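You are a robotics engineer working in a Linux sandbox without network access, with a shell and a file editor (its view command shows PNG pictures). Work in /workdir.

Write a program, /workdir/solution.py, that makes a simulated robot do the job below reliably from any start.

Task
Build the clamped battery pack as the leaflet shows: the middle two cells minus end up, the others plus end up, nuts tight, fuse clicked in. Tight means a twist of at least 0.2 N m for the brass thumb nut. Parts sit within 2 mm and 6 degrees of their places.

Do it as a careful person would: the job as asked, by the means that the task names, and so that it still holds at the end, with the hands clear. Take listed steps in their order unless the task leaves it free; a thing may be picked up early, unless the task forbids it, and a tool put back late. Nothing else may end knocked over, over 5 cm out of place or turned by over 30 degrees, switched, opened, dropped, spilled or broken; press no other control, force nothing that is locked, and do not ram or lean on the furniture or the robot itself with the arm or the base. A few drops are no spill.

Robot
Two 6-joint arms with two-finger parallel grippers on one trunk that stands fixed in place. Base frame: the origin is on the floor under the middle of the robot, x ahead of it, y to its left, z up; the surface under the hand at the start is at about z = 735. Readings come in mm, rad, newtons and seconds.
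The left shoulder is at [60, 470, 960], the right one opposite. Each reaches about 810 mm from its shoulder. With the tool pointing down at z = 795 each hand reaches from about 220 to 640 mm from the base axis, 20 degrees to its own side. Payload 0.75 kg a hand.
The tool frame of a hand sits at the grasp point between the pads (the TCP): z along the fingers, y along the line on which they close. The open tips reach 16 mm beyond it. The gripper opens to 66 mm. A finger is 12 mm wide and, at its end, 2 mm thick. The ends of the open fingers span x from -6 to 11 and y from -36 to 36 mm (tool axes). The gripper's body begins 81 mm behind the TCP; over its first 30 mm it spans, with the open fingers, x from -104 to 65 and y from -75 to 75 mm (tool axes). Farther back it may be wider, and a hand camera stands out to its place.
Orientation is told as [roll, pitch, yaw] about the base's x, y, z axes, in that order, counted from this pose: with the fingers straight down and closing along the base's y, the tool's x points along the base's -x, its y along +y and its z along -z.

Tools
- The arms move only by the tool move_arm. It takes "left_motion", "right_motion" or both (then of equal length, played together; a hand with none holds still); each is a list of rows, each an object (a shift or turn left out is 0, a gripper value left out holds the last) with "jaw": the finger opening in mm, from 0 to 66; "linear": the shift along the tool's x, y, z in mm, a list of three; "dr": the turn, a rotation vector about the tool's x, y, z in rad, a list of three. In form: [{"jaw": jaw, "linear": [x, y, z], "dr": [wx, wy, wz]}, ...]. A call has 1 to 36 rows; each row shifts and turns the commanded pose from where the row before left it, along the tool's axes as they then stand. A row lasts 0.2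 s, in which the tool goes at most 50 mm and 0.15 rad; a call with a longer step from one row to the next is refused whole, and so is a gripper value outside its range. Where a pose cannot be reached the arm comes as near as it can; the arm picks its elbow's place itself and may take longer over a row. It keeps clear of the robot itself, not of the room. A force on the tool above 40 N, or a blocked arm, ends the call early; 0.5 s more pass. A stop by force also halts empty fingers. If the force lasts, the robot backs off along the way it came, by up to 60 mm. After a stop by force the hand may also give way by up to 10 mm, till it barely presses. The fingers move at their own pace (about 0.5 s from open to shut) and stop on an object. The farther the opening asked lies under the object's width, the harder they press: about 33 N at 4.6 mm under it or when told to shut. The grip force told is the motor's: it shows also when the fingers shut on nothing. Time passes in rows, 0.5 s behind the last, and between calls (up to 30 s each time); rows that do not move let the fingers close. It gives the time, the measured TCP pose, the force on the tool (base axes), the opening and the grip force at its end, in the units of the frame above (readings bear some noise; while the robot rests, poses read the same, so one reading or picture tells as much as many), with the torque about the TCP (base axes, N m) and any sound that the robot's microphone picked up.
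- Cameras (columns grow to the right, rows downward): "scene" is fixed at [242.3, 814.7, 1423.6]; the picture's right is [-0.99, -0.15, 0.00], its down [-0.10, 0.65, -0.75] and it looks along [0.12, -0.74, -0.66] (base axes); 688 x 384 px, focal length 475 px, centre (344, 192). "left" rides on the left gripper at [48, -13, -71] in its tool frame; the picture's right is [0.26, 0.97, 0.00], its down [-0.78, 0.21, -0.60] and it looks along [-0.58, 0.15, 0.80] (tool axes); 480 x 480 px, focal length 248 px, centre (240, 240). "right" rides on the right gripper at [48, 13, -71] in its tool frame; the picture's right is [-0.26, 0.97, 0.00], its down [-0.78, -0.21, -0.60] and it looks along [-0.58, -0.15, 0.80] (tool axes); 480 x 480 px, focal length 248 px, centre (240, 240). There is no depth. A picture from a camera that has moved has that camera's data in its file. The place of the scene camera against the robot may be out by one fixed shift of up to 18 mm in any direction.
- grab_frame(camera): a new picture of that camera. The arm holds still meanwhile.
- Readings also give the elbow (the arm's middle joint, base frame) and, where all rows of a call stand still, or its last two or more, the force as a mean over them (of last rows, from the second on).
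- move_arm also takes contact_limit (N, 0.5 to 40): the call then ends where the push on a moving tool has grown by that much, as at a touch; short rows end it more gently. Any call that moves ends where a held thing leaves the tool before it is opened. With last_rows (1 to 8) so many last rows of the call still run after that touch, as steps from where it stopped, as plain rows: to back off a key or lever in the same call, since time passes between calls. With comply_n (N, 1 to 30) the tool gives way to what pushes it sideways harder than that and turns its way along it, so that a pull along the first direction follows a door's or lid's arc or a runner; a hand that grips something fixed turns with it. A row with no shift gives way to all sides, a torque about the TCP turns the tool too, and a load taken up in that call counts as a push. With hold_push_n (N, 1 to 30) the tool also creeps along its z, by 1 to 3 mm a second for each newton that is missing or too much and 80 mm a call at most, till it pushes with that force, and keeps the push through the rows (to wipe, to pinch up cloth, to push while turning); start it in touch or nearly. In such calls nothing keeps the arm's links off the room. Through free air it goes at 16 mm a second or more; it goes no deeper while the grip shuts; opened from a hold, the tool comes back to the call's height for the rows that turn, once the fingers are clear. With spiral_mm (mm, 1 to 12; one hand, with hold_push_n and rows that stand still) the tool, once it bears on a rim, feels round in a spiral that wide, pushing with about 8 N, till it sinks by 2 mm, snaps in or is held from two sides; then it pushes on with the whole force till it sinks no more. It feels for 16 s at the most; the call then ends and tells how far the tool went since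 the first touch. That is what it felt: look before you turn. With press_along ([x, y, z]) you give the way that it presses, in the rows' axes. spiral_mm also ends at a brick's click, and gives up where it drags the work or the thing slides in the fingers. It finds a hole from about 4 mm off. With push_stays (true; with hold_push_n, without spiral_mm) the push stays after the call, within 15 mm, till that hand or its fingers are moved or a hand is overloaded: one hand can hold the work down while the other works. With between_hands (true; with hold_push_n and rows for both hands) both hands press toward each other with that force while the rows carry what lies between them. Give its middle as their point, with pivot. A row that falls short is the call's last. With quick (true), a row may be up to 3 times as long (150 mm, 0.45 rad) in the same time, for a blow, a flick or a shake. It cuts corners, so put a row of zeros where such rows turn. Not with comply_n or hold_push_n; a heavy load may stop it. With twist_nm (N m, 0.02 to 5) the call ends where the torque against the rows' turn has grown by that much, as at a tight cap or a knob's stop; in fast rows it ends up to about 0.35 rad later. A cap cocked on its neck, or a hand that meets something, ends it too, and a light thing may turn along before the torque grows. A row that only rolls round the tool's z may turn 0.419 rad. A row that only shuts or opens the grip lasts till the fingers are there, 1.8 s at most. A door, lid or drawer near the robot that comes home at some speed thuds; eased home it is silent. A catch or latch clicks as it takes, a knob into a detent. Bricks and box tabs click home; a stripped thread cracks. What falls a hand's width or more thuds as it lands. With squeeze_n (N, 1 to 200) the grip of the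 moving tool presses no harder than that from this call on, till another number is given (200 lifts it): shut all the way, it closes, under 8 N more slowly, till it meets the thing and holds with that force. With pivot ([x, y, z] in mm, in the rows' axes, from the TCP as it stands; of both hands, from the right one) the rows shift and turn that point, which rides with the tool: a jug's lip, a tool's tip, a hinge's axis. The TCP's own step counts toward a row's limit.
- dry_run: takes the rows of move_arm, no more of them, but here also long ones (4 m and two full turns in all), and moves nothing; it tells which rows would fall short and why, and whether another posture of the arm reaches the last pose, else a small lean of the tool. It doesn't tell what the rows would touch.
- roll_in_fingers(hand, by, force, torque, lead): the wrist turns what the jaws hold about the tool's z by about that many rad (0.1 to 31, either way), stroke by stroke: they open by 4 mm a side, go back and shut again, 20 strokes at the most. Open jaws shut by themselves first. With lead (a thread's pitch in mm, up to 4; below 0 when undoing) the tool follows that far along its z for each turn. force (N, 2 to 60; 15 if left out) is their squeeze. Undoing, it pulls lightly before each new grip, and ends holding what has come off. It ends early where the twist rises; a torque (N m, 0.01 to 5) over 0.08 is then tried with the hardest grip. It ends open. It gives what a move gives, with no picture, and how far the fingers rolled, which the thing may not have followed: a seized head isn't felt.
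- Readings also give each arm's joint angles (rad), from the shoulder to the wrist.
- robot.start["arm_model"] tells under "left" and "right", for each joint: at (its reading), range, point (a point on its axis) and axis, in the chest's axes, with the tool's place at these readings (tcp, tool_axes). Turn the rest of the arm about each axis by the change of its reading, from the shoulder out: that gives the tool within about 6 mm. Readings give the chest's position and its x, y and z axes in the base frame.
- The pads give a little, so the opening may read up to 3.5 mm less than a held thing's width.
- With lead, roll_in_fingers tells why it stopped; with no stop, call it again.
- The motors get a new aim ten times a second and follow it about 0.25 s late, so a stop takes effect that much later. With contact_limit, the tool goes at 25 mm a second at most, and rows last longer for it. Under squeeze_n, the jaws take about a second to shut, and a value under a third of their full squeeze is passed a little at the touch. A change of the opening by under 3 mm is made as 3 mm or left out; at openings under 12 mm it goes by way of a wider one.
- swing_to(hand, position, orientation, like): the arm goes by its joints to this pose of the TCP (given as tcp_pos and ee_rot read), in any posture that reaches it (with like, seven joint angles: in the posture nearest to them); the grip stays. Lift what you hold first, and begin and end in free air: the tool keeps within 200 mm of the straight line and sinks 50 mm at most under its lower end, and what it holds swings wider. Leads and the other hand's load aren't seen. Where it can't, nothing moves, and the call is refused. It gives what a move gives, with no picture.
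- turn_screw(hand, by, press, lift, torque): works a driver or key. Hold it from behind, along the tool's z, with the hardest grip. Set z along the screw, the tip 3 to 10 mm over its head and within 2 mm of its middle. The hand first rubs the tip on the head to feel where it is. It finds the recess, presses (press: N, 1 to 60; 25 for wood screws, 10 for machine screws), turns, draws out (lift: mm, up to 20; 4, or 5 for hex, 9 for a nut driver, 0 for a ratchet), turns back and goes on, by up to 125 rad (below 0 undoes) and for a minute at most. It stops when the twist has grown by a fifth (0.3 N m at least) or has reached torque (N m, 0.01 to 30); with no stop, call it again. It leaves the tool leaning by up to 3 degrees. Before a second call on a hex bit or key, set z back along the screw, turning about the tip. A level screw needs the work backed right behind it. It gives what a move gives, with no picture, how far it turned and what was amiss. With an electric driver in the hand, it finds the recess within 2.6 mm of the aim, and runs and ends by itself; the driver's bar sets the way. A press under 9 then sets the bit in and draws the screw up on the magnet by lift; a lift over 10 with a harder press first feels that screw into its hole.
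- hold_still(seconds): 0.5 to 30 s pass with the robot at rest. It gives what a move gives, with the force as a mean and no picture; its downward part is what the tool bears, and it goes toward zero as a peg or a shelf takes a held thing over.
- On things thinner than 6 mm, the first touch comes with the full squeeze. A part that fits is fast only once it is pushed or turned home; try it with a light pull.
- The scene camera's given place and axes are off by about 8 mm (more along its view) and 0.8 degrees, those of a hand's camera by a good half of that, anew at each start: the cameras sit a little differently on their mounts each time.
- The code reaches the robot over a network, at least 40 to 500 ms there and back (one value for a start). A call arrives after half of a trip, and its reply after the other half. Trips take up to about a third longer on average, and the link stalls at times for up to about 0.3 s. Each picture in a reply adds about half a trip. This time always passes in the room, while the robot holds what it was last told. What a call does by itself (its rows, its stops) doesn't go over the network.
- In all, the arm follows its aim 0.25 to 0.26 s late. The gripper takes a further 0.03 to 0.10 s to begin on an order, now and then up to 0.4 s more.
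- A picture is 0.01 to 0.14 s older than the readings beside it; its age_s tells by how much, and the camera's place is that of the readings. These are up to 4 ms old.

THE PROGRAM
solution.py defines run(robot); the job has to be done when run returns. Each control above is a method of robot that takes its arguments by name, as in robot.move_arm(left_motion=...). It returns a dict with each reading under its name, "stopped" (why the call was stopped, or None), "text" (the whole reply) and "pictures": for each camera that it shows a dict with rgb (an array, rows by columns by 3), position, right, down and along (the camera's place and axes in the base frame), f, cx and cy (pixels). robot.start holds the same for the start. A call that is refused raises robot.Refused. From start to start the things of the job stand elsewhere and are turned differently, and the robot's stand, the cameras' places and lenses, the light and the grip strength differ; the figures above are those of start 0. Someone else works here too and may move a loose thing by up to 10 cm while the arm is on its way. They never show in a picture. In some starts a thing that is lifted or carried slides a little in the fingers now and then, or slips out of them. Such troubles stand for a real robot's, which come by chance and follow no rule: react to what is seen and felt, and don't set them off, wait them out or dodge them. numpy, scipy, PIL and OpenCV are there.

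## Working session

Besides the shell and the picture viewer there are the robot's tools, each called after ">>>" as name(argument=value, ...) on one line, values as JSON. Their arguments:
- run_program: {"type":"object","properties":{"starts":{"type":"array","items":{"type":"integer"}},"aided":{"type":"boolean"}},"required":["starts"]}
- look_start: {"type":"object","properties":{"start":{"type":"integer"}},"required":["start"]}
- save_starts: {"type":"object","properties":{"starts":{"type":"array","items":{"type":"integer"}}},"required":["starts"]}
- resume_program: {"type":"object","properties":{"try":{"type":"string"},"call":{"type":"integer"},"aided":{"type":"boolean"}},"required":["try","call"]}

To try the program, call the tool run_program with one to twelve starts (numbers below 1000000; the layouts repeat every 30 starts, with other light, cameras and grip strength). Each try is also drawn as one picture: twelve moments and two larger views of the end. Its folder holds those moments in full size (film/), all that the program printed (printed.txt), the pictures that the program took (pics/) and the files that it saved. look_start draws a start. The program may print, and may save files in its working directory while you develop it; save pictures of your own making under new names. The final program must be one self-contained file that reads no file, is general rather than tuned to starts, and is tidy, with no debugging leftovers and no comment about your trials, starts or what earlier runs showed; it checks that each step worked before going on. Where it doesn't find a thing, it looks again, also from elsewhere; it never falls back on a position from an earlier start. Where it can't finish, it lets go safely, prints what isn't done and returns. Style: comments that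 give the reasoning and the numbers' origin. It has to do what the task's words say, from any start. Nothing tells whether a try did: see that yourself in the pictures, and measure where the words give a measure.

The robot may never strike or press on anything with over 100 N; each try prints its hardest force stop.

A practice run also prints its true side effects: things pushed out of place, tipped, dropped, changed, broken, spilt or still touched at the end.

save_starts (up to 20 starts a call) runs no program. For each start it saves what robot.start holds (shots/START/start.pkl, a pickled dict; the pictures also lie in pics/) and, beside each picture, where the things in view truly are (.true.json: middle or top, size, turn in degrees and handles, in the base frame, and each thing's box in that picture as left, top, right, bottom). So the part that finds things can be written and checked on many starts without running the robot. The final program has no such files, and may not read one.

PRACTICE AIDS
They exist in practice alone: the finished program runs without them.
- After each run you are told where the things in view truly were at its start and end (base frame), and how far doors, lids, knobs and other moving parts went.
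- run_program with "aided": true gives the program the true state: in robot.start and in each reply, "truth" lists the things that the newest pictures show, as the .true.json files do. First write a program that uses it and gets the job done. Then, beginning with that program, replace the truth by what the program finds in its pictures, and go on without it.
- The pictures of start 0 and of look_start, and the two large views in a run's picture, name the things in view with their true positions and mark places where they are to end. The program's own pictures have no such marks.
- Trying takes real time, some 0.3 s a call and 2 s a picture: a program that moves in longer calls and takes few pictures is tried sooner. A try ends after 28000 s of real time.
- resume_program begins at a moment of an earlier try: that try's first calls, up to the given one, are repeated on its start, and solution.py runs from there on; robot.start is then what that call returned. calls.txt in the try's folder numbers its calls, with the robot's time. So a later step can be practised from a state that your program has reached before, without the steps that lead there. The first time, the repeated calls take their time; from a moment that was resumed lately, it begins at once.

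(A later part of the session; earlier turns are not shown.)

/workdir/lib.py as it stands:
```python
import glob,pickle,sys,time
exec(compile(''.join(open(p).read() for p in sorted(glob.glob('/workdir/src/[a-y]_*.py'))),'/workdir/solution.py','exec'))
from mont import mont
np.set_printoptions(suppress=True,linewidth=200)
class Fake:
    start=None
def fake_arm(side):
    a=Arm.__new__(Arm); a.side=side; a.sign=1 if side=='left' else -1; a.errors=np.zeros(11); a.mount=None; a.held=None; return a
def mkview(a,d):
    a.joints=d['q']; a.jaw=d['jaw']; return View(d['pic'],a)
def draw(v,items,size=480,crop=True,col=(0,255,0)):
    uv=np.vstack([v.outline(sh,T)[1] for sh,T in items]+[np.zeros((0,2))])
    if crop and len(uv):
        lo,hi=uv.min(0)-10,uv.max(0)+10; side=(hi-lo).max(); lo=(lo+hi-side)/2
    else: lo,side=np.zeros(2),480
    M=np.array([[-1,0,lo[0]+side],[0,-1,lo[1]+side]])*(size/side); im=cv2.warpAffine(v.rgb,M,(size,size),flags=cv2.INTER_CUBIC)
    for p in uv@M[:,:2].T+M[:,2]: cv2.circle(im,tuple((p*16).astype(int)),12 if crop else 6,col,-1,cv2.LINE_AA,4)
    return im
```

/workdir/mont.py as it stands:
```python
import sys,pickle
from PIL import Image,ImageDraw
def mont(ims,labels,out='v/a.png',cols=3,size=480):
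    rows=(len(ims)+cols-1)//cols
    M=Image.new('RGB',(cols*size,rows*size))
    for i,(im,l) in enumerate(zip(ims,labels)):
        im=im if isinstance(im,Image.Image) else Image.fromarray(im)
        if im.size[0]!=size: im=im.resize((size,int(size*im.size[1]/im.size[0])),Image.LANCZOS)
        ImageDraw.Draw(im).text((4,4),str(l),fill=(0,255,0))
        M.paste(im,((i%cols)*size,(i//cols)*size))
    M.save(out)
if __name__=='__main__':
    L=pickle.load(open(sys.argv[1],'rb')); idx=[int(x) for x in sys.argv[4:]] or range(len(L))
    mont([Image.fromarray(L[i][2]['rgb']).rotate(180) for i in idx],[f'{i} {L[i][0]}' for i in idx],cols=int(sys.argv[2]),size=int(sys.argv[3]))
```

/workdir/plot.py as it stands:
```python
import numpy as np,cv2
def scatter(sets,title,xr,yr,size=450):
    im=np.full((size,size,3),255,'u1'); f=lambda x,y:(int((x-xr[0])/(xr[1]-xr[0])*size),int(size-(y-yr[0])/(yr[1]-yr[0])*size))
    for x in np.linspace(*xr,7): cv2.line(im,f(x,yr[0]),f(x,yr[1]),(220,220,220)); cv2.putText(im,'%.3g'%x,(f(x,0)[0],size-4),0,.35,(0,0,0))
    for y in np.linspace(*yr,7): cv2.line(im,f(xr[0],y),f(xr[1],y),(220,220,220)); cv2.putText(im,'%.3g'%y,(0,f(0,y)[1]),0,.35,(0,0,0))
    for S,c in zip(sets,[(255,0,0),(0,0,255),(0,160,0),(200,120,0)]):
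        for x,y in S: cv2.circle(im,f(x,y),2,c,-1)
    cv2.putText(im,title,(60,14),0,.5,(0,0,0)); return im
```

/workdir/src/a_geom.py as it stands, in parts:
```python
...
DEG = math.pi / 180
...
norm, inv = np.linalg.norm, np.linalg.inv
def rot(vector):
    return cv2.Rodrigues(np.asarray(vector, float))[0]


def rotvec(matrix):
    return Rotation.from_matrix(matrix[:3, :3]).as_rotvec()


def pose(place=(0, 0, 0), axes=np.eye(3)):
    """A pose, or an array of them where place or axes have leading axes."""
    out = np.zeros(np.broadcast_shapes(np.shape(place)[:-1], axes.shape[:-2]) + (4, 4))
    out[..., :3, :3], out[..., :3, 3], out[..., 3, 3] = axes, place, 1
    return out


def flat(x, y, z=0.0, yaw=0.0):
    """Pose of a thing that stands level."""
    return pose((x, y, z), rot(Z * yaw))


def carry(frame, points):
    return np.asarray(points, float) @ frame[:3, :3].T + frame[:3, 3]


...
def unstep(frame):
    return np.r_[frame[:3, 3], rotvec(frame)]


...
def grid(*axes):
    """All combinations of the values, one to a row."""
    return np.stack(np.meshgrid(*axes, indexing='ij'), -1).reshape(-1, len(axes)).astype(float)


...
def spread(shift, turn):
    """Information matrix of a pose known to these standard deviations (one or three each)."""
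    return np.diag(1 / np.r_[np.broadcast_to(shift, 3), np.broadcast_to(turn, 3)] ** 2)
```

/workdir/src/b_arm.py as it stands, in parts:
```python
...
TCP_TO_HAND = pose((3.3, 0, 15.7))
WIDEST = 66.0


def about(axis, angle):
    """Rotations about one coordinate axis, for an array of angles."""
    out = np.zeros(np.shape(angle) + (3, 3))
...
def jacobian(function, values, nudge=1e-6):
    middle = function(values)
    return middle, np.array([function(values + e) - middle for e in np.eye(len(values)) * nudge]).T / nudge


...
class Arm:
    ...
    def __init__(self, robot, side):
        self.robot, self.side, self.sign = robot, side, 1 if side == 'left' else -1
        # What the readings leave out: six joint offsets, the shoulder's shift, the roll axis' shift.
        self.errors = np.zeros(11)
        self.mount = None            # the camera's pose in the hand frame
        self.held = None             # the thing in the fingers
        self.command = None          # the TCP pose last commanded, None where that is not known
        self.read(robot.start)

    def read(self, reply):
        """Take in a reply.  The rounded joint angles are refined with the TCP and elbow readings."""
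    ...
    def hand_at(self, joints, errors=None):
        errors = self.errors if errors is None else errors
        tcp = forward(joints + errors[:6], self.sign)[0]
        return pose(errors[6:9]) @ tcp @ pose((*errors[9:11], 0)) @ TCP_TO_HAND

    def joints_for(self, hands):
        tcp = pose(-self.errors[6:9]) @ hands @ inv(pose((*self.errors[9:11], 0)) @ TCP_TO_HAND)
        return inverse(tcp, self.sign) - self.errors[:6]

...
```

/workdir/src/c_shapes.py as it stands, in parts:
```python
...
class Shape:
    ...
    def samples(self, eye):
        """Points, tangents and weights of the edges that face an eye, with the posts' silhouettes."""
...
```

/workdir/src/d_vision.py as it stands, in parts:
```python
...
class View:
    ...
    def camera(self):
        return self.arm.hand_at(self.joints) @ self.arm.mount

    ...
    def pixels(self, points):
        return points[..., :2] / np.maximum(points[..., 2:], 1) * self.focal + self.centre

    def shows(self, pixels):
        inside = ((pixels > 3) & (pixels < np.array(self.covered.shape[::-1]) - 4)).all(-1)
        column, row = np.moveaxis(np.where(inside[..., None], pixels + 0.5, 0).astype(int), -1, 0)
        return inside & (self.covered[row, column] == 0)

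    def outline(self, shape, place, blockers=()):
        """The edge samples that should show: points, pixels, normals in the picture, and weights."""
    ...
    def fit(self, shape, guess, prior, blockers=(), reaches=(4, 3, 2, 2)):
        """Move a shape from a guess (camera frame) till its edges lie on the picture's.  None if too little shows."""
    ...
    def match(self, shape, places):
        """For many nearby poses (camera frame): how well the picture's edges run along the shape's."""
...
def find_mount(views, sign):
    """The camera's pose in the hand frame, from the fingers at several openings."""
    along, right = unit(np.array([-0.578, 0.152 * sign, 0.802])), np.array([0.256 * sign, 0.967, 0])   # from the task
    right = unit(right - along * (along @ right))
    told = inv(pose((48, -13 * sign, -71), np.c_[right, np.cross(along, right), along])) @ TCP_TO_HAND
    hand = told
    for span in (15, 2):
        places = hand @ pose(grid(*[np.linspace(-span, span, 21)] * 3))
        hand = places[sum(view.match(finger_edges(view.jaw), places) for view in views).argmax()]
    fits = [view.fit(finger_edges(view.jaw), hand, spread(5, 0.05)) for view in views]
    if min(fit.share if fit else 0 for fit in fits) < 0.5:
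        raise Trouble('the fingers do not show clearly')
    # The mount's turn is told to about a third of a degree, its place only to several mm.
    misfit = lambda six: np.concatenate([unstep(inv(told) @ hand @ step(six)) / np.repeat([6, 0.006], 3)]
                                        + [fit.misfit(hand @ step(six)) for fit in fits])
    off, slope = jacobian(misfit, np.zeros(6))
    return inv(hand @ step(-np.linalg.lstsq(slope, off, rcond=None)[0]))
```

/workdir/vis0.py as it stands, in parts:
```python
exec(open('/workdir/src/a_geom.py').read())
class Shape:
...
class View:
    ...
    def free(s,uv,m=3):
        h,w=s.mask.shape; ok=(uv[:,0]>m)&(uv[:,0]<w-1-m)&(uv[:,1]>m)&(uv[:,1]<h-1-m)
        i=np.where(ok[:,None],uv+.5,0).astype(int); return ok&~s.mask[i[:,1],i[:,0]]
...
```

View /workdir/v/a.png

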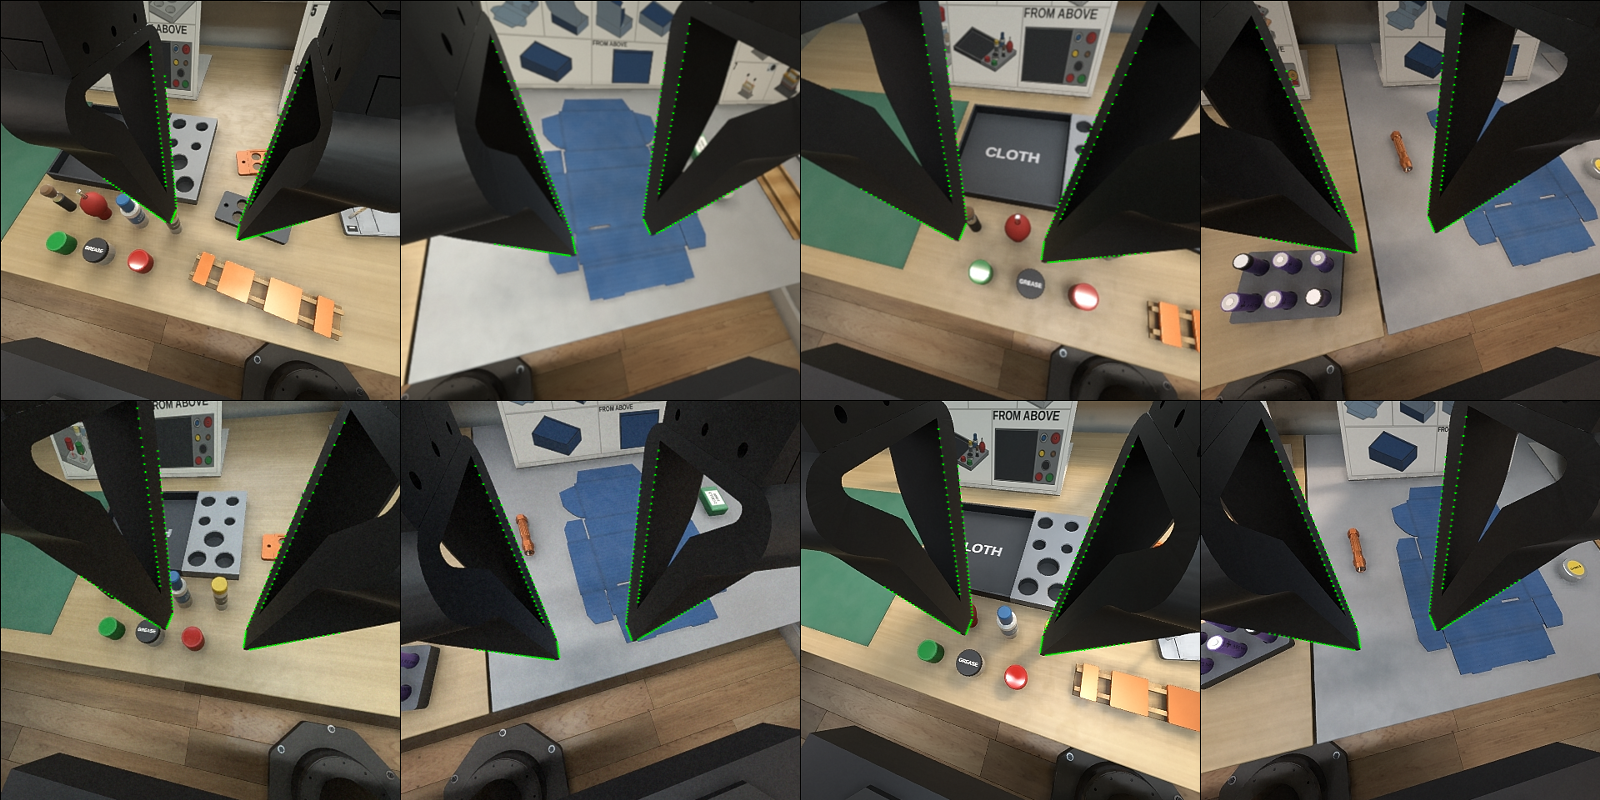

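```bash
cd /workdir && python3 - <<'E'
p='/workdir/src/a_geom.py'
s=open(p).read()
s=s.replace('''    return Rotation.from_matrix(matrix[:3, :3]).as_rotvec()''','''    return Rotation.from_matrix(matrix[..., :3, :3]).as_rotvec()''')
s=s.replace('''    return np.r_[frame[:3, 3], rotvec(frame)]''','''    return np.concatenate([frame[..., :3, 3], rotvec(frame)], -1)''')
open(p,'w').write(s)
p='/workdir/src/d_vision.py'
s=open(p).read()
s=s.replace("for span in (15, 2):","for span in (17, 2):")
s+='''

def calibrate(arms, stays):
    """Fit the arms' errors to all sightings.

    A stay is a thing with the fits made while it stood untouched.  It stands
    level at a known height, so only its place and turn on the bench are free.
    """
    fits = [fit for stay in stays for fit in stay.fits]
    owner = np.array([k for k, stay in enumerate(stays) for _ in stay.fits])
    camera = np.array([arms.index(fit.view.arm) for fit in fits])
    joints, roots, offsets, undo = (np.array(list(map(get, fits))) for get in (
        lambda f: f.view.joints, lambda f: f.root, lambda f: f.offset, lambda f: inv(f.place)))

    def misfits(error, move):
        cameras = np.zeros((len(fits), 4, 4))
        for k, arm in enumerate(arms):
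            cameras[camera == k] = arm.camera_at(joints[camera == k], arm.errors + error)
        poses = np.array([stay.pose for stay in stays])
        poses = pose(poses[:, :3, 3] + (*move[:2], 0), rot(Z * move[2]) @ poses[:, :3, :3])
        return (roots @ unstep(undo @ inv(cameras) @ poses[owner])[..., None])[..., 0] - offsets

    count = len(ERROR_SPREAD)
    for _ in range(5):
        off, slope = jacobian(lambda v: misfits(v[:count], v[count:]).ravel(), np.zeros(count + 3))
        off, slope = off.reshape(-1, 6), slope.reshape(len(fits), 6, -1)
        badness = (off ** 2).sum(1)
        trust = 1 / np.sqrt(1 + badness / max(12, 2 * np.median(badness)))      # a wrong match must not count
        full = np.zeros((len(fits), 6, 2 * count + 3 * len(stays)))
        for row, part, k, j in zip(full, slope, camera, owner):
            row[:, k * count:(k + 1) * count], row[:, 2 * count + 3 * j:][:, :3] = part[:, :count], part[:, count:]
        full = (full * trust[:, None, None]).reshape(6 * len(fits), -1)
        hold = np.r_[ERROR_SPREAD, ERROR_SPREAD, np.tile([50, 50, 0.1], len(stays))] ** -2.0
        known = np.r_[arms[0].errors, arms[1].errors, np.zeros(3 * len(stays))]
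        change = -np.linalg.solve(full.T @ full + np.diag(hold), full.T @ (off * trust[:, None]).ravel() + hold * known)
        for k, arm in enumerate(arms):
            arm.errors = arm.errors + change[k * count:(k + 1) * count]
        for stay, (x, y, yaw) in zip(stays, change[2 * count:].reshape(-1, 3)):
            stay.pose = pose(stay.pose[:3, 3] + (x, y, 0), rot(Z * yaw) @ stay.pose[:3, :3])
    return badness
'''
s=s.replace("return self.arm.hand_at(self.joints) @ self.arm.mount","return self.arm.camera_at(self.joints, self.arm.errors)")
open(p,'w').write(s)
p='/workdir/src/b_arm.py'
s=open(p).read()
s=s.replace('''        # What the readings leave out: six joint offsets, the shoulder's shift, the roll axis' shift.
        self.errors = np.zeros(11)
''','''        self.errors = np.zeros(len(ERROR_SPREAD))
''').replace('''WIDEST = 66.0
''','''WIDEST = 66.0
# What the readings leave out, and about how large it is: six joint offsets, the shoulder's
# shift, the roll axis' shift, and the camera's turn about the fingertips.
ERROR_SPREAD = np.array([0.01, 0.02, 0.02, 0.04, 0.04, 0.04, 3, 3, 3, 0.5, 0.5, 0.004, 0.004, 0.004])
''').replace('''    def joints_for(self''','''    def camera_at(self, joints, errors):
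        return self.hand_at(joints, errors) @ pose(axes=rot(errors[11:])) @ self.mount

    def joints_for(self''')
open(p,'w').write(s)
E
sed -i 's/np.zeros(11)/np.zeros(14)/' lib.py
cat >> lib.py <<'E'
SHP={'pack base':BASE,'lower cell frame':LOWER,'upper cell frame':UPPER,'terminal plate':TERMINAL,'narrow copper plate':NARROW,'wide copper plate':WIDE,'pack cell':CELL,'spacer sleeve':SLEEVE,'brass thumb nut':NUT}
def truths(D):
    S={}
    for d in D:
        for t in d.get('truth') or []:
            if t['name'] in SHP: S[t['name'],tuple(t['centre'])]=(SHP[t['name']],flat(*t['centre'][:2],t['foot_top_z'][0],t['yaw']*DEG))
    return list(S.values())
class Stay:
    def __init__(s,sh,p): s.shape,s.pose,s.fits=sh,p,[]
def load010(st):
    D=pickle.load(open(f'/workdir/runs/010_start{st}/log.pkl','rb'))[:-1]; M=pickle.load(open('/workdir/mounts010.pkl','rb'))
    A=[fake_arm(s) for s in('left','right')]
    for a in A: a.mount=M[st,a.side]
    return A,[mkview(A[d['side']=='right'],d) for d in D if d['tag']=='view'],truths(D)
E
cat > m15.py <<'E'
from lib import *
out={}
for st in range(12):
    A,V,T=load010(st); t0=time.time()
    S=[Stay(*t) for t in T]
    for rnd in(0,1):
        for s in S:
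            s.fits=[]
            if rnd==0 and s.shape.boxes==[] or rnd==0 and s.shape in(NARROW,WIDE): continue
            for v in V:
                g=inv(v.camera)@s.pose; n=len(v.outline(s.shape,g)[0])
                if n<.6*len(s.shape.samples(inv(g)[:3,3])[0]) or norm(g[:3,3])>480: continue
                if rnd==0:
                    G=grid(np.arange(-40,41,2),np.arange(-40,41,2),[-10,0,10],np.arange(-.12,.13,.04)); P=g@pose(G[:,:3],about(2,G[:,3])); g=P[v.match(s.shape,P).argmax()]
                f=v.fit(s.shape,g,spread(10,.05) if rnd==0 else spread(2,.01),[] if rnd==0 else [(o.shape,inv(v.camera)@o.pose) for o in S if o is not s],reaches=(6,4,3,2,2) if rnd==0 else (3,2,2))
                if f and f.share>.65: s.fits.append(f)
        b=calibrate(A,[s for s in S if s.fits])
    print(st,len(b),np.percentile(b,[50,90]).round(),[(a.errors*np.r_[[1e3]*6,[1]*5,[1e3]*3]).round().astype(int).tolist() for a in A],'truth off',np.abs([s.pose[:2,3]-t[1][:2,3] for s,t in zip(S,T)]).max(0).round(1),round(time.time()-t0))
    out[st]=([a.errors for a in A],[s.pose for s in S])
pickle.dump(out,open('cal010.pkl','wb'))
E
python3 m15.py
```

```text
0 30 [ 7. 63.] [[18, 2, 11, -9, -31, -27, 0, -2, 3, 0, 0, 1, 1, 0], [18, -7, 20, -92, 8, -10, 0, 2, -2, -1, 1, -1, -1, 0]] truth off [3.6 8.6] 13
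1 42 [12. 61.] [[6, -7, -5, -14, 40, -14, 1, 1, -5, 0, 0, -1, 2, 0], [19, 3, -12, -48, 18, 6, -1, -1, -6, 0, 0, -1, 1, 0]] truth off [6.4 1.6] 12
2 27 [ 6. 50.] [[19, 4, -5, -71, 56, -59, -2, 1, -2, 0, 0, 2, 2, 1], [-2, 2, -2, 41, 40, 12, 2, -1, 0, 0, 0, 0, 0, 0]] truth off [13.   5.6] 13
3 42 [ 9. 40.] [[8, 5, -3, -37, 43, 51, 0, -1, 0, 0, 0, 3, 3, 0], [10, 4, 12, -24, 13, -30, 0, 1, 4, 0, 0, -1, -2, 0]] truth off [7.5 2.4] 15
4 75 [ 8. 62.] [[-24, -2, 20, 76, -12, -2, 3, 3, 5, 0, 0, 2, -3, 0], [5, 13, -18, -15, 0, -52, -3, -3, 1, 0, 0, 1, 5, 0]] truth off [1.1 0.8] 15
5 55 [ 4. 41.] [[13, 3, -2, -58, 14, 31, 0, -1, 0, -1, 0, 1, 2, 0], [10, 8, -14, -7, 0, 42, 0, 1, 0, 0, 0, 0, 1, 0]] truth off [1.5 5.7] 16
6 53 [ 5. 49.] [[6, 1, 1, -18, -15, 47, -1, 2, 1, 0, 0, 4, 3, 0], [-5, -1, -5, 36, -11, -49, 1, -2, -2, 0, 0, -1, 0, 0]] truth off [2.4 6.4] 11
7 19 [ 9. 32.] [[1, 1, -12, -7, 60, -111, -1, 2, -5, -1, 0, 3, 0, 1], [-10, -3, 6, 49, 33, 0, 1, -2, 0, 0, 0, -1, -1, 0]] truth off [10.   3.3] 9
8 38 [10. 60.] [[-7, 0, 1, 36, 28, 3, 3, -1, 1, 0, 0, 3, 2, 0], [21, -25, 28, -69, -16, 33, -3, 1, -11, 0, 0, 0, 4, 0]] truth off [4.1 4.3] 11
9 45 [ 5. 32.] [[-1, 0, -1, 44, -29, 17, -1, 0, 1, -1, 0, 1, 1, 0], [-8, -11, 17, -16, 21, -5, 1, 0, -3, 0, 0, -2, -2, 0]] truth off [3.3 8.2] 13
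10 39 [ 4. 20.] [[-7, -1, 1, -12, 12, 16, 2, 1, -1, 0, 0, 2, 0, 0], [12, 3, -9, 8, -46, -15, -2, -1, -4, 0, 0, -2, 0, 0]] truth off [4.7 6.8] 12
11 58 [ 5. 42.] [[-10, 1, 8, 37, 1, -42, 1, 2, 3, 0, 0, 0, 0, 0], [-1, -2, -2, 9, 10, -81, -1, -2, -1, 0, -1, -3, -3, -1]] truth off [2.4 1.2] 12
```

```bash
cd /workdir && cat > m16.py <<'E'
from lib import *
C=pickle.load(open('cal010.pkl','rb')); st=int(sys.argv[1])
A,V,T=load010(st)
for a,e in zip(A,C[st][0]): a.errors=e
mont([draw(v,[(t[0],inv(v.camera)@p) for t,p in zip(T,C[st][1])],400,False) for v in V],range(14),cols=5,size=400)
E
python3 m16.py 7
```

```text
(no output)
```

View /workdir/v/a.png

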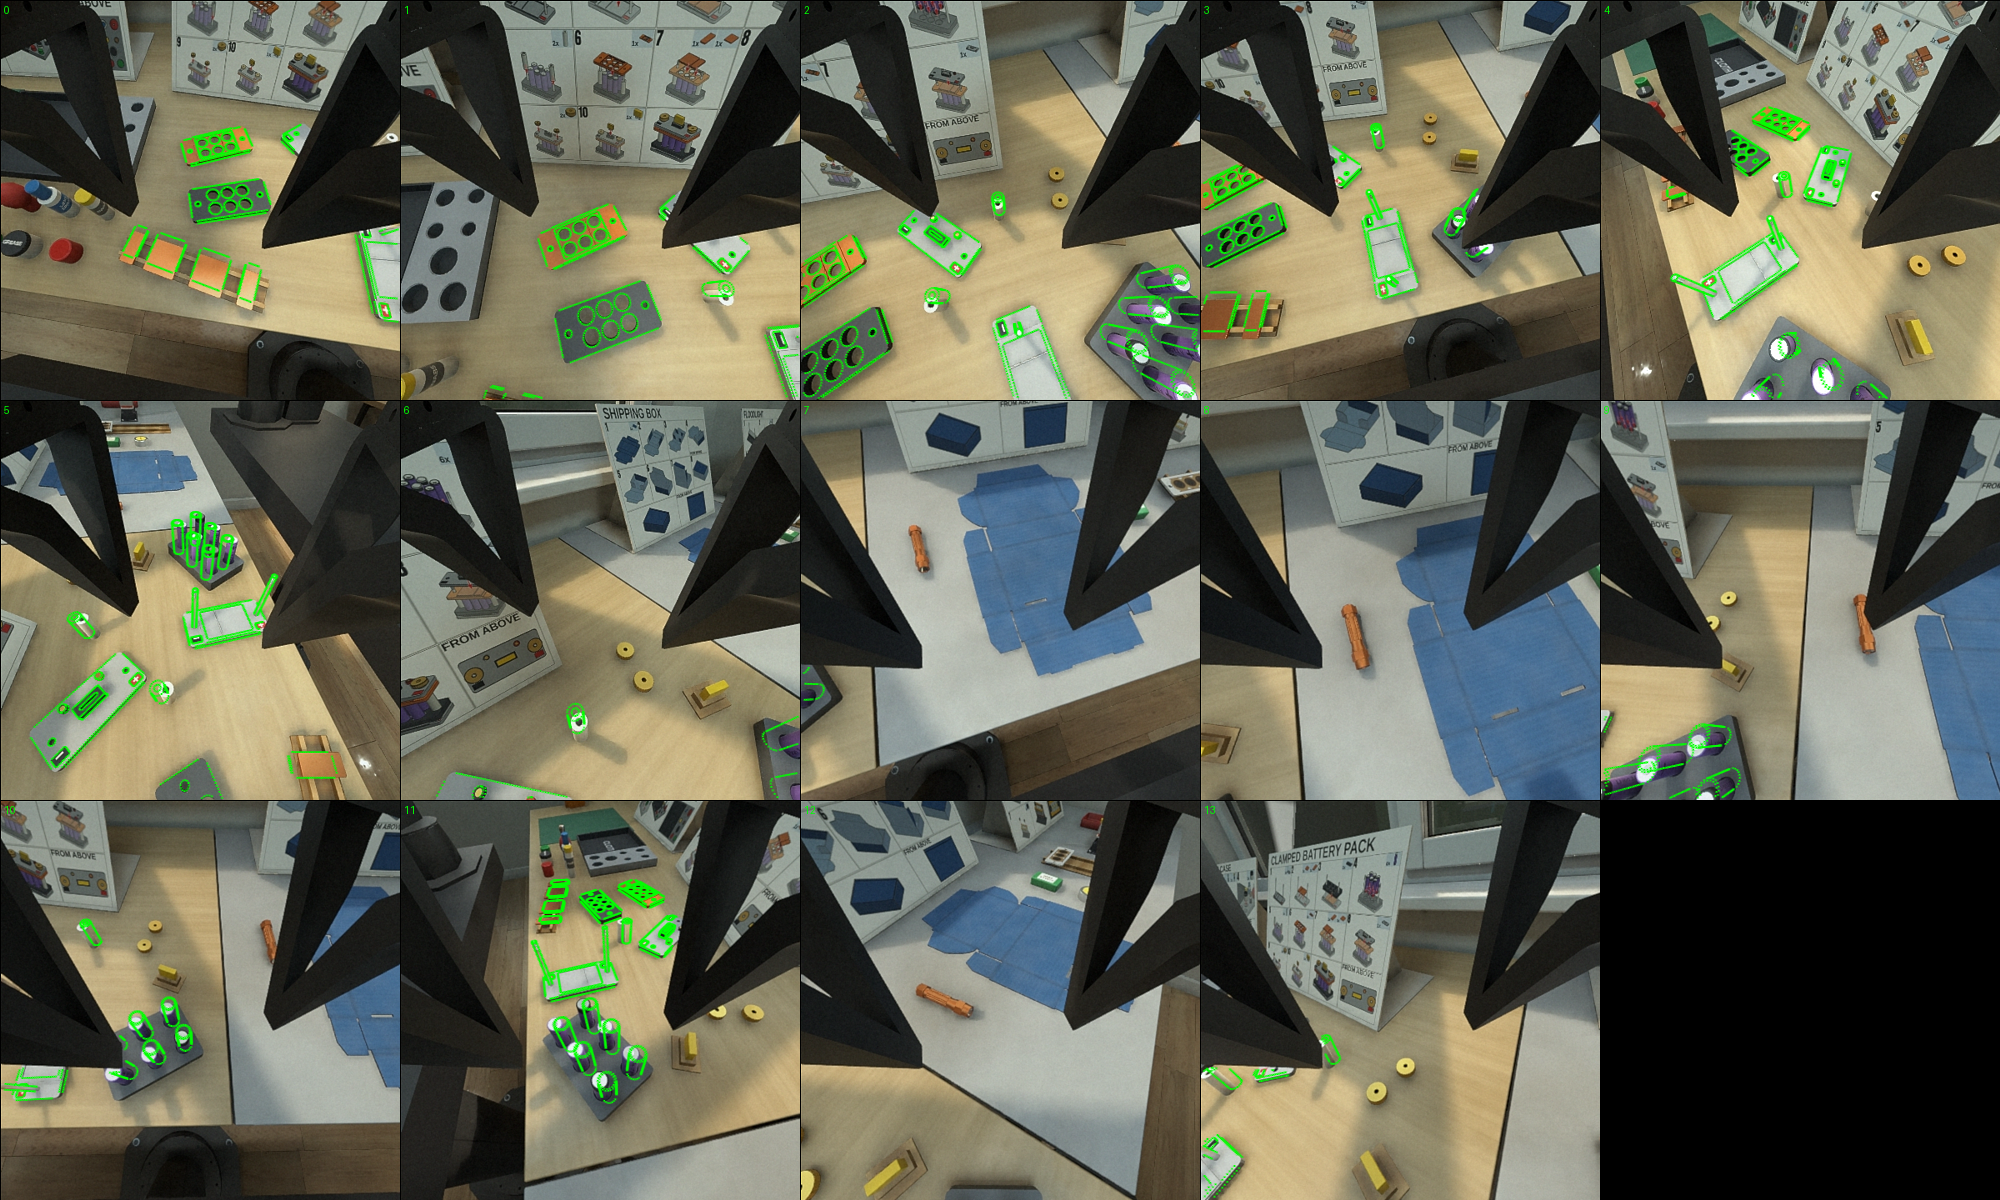

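```bash
cd /workdir && cat > m17.py <<'E'
from lib import *
from plot import scatter
C=pickle.load(open('cal010.pkl','rb')); S={}
KN={1:[(NUT,662,-191),(NUT,521,-250)],4:[(NUT,573,-93),(NUT,503,-118),(FUSE,607,-180,-96)],8:[(NUT,433,-109),(NUT,431,-31),(FUSE,564,-102,-86)],9:[(NUT,582,-44),(NUT,550,-163)],6:[(NUT,577,7),(NUT,480,-26)],0:[(NUT,575,-43),(NUT,492,18)]}
for st in range(12):
    A,V,T=load010(st)
    for a,e in zip(A,C[st][0]): a.errors=e
    big=[i for i,t in enumerate(T) if t[0] in(BASE,LOWER,UPPER,TERMINAL)]; off=pose(np.mean([C[st][1][i][:3,3]-T[i][1][:3,3] for i in big],0))
    P=[(t[0],p if norm(p-t[1])>1e-6 else off@p) for t,p in zip(T,C[st][1])]+[(k[0],off@flat(k[1],k[2],735+6*(k[0] is FUSE),k[-1]*DEG)) for k in KN.get(st,[])]
    for a in A:
        W=[];R=[]
        for v in V:
            if v.arm is not a: continue
            ci=inv(v.camera); g=grid(np.arange(280,620,10),np.arange(-100,350,10),[735]); c=carry(ci,g); uv=v.pixels(c); ok=v.shows(uv)&(c[:,2]>10); u=(uv[ok]+.5).astype(int); w=v.smooth[u[:,1],u[:,0]]; W.append(w)
            for sh,p in P:
                g=ci@p
                if norm(g[:3,3])>450: continue
                f=v.fit(sh,g,spread(3,.01),reaches=(4,3,2))
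                if not f or f.share<.6: continue
                c=carry(f.place,sh.spots); uv=v.pixels(c); ok=v.shows(uv)
                u=(uv[ok]+.5).astype(int); R.append((sh.name,v.smooth[u[:,1],u[:,0]]))
        W=np.vstack(W); ref=np.median(np.log(W+4),0); print(st,a.side,np.exp(ref).round(),end='; ')
        for n,c in R+[('wood',W[::8])]: S.setdefault(n,[]).append(np.log(c+4)-ref)
S={k:np.vstack(v) for k,v in S.items()}; pickle.dump(S,open('col.pkl','wb')); ims=[]
for k,c in S.items():
    c=c[np.random.permutation(len(c))[:1500]]; l=c.mean(1)
    ims.append(scatter([np.c_[c[:,0]-c[:,1],c[:,2]-c[:,1]][m] for m in(l>.2,abs(l)<=.2,(l<-.2)&(l>-.7),l<=-.7)],k+str(np.percentile(l,[5,50,95]).round(1)),(-.4,.8),(-1.2,1.2),400))
mont(ims,['']*12,cols=4,size=400)
E
python3 m17.py
```

```text
0 left [191. 170. 135.]; 0 right [203. 179. 140.]; 1 left [175. 156. 126.]; 1 right [165. 138. 105.]; 2 left [164. 151. 121.]; 2 right [181. 165. 137.]; 3 left [217. 190. 151.]; 3 right [208. 178. 140.]; 4 left [169. 151. 121.]; 4 right [136. 126. 103.]; 5 left [166. 149. 115.]; 5 right [146. 139. 111.]; 6 left [147. 141. 121.]; 6 right [167. 157. 132.]; 7 left [184. 170. 127.]; 7 right [154. 146. 115.]; 8 left [164. 156. 126.]; 8 right [174. 161. 127.]; 9 left [159. 146. 117.]; 9 right [150. 148. 126.]; 10 left [169. 152. 122.]; 10 right [161. 147. 120.]; 11 left [162. 146. 116.]; 11 right [164. 153. 124.]; 
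```

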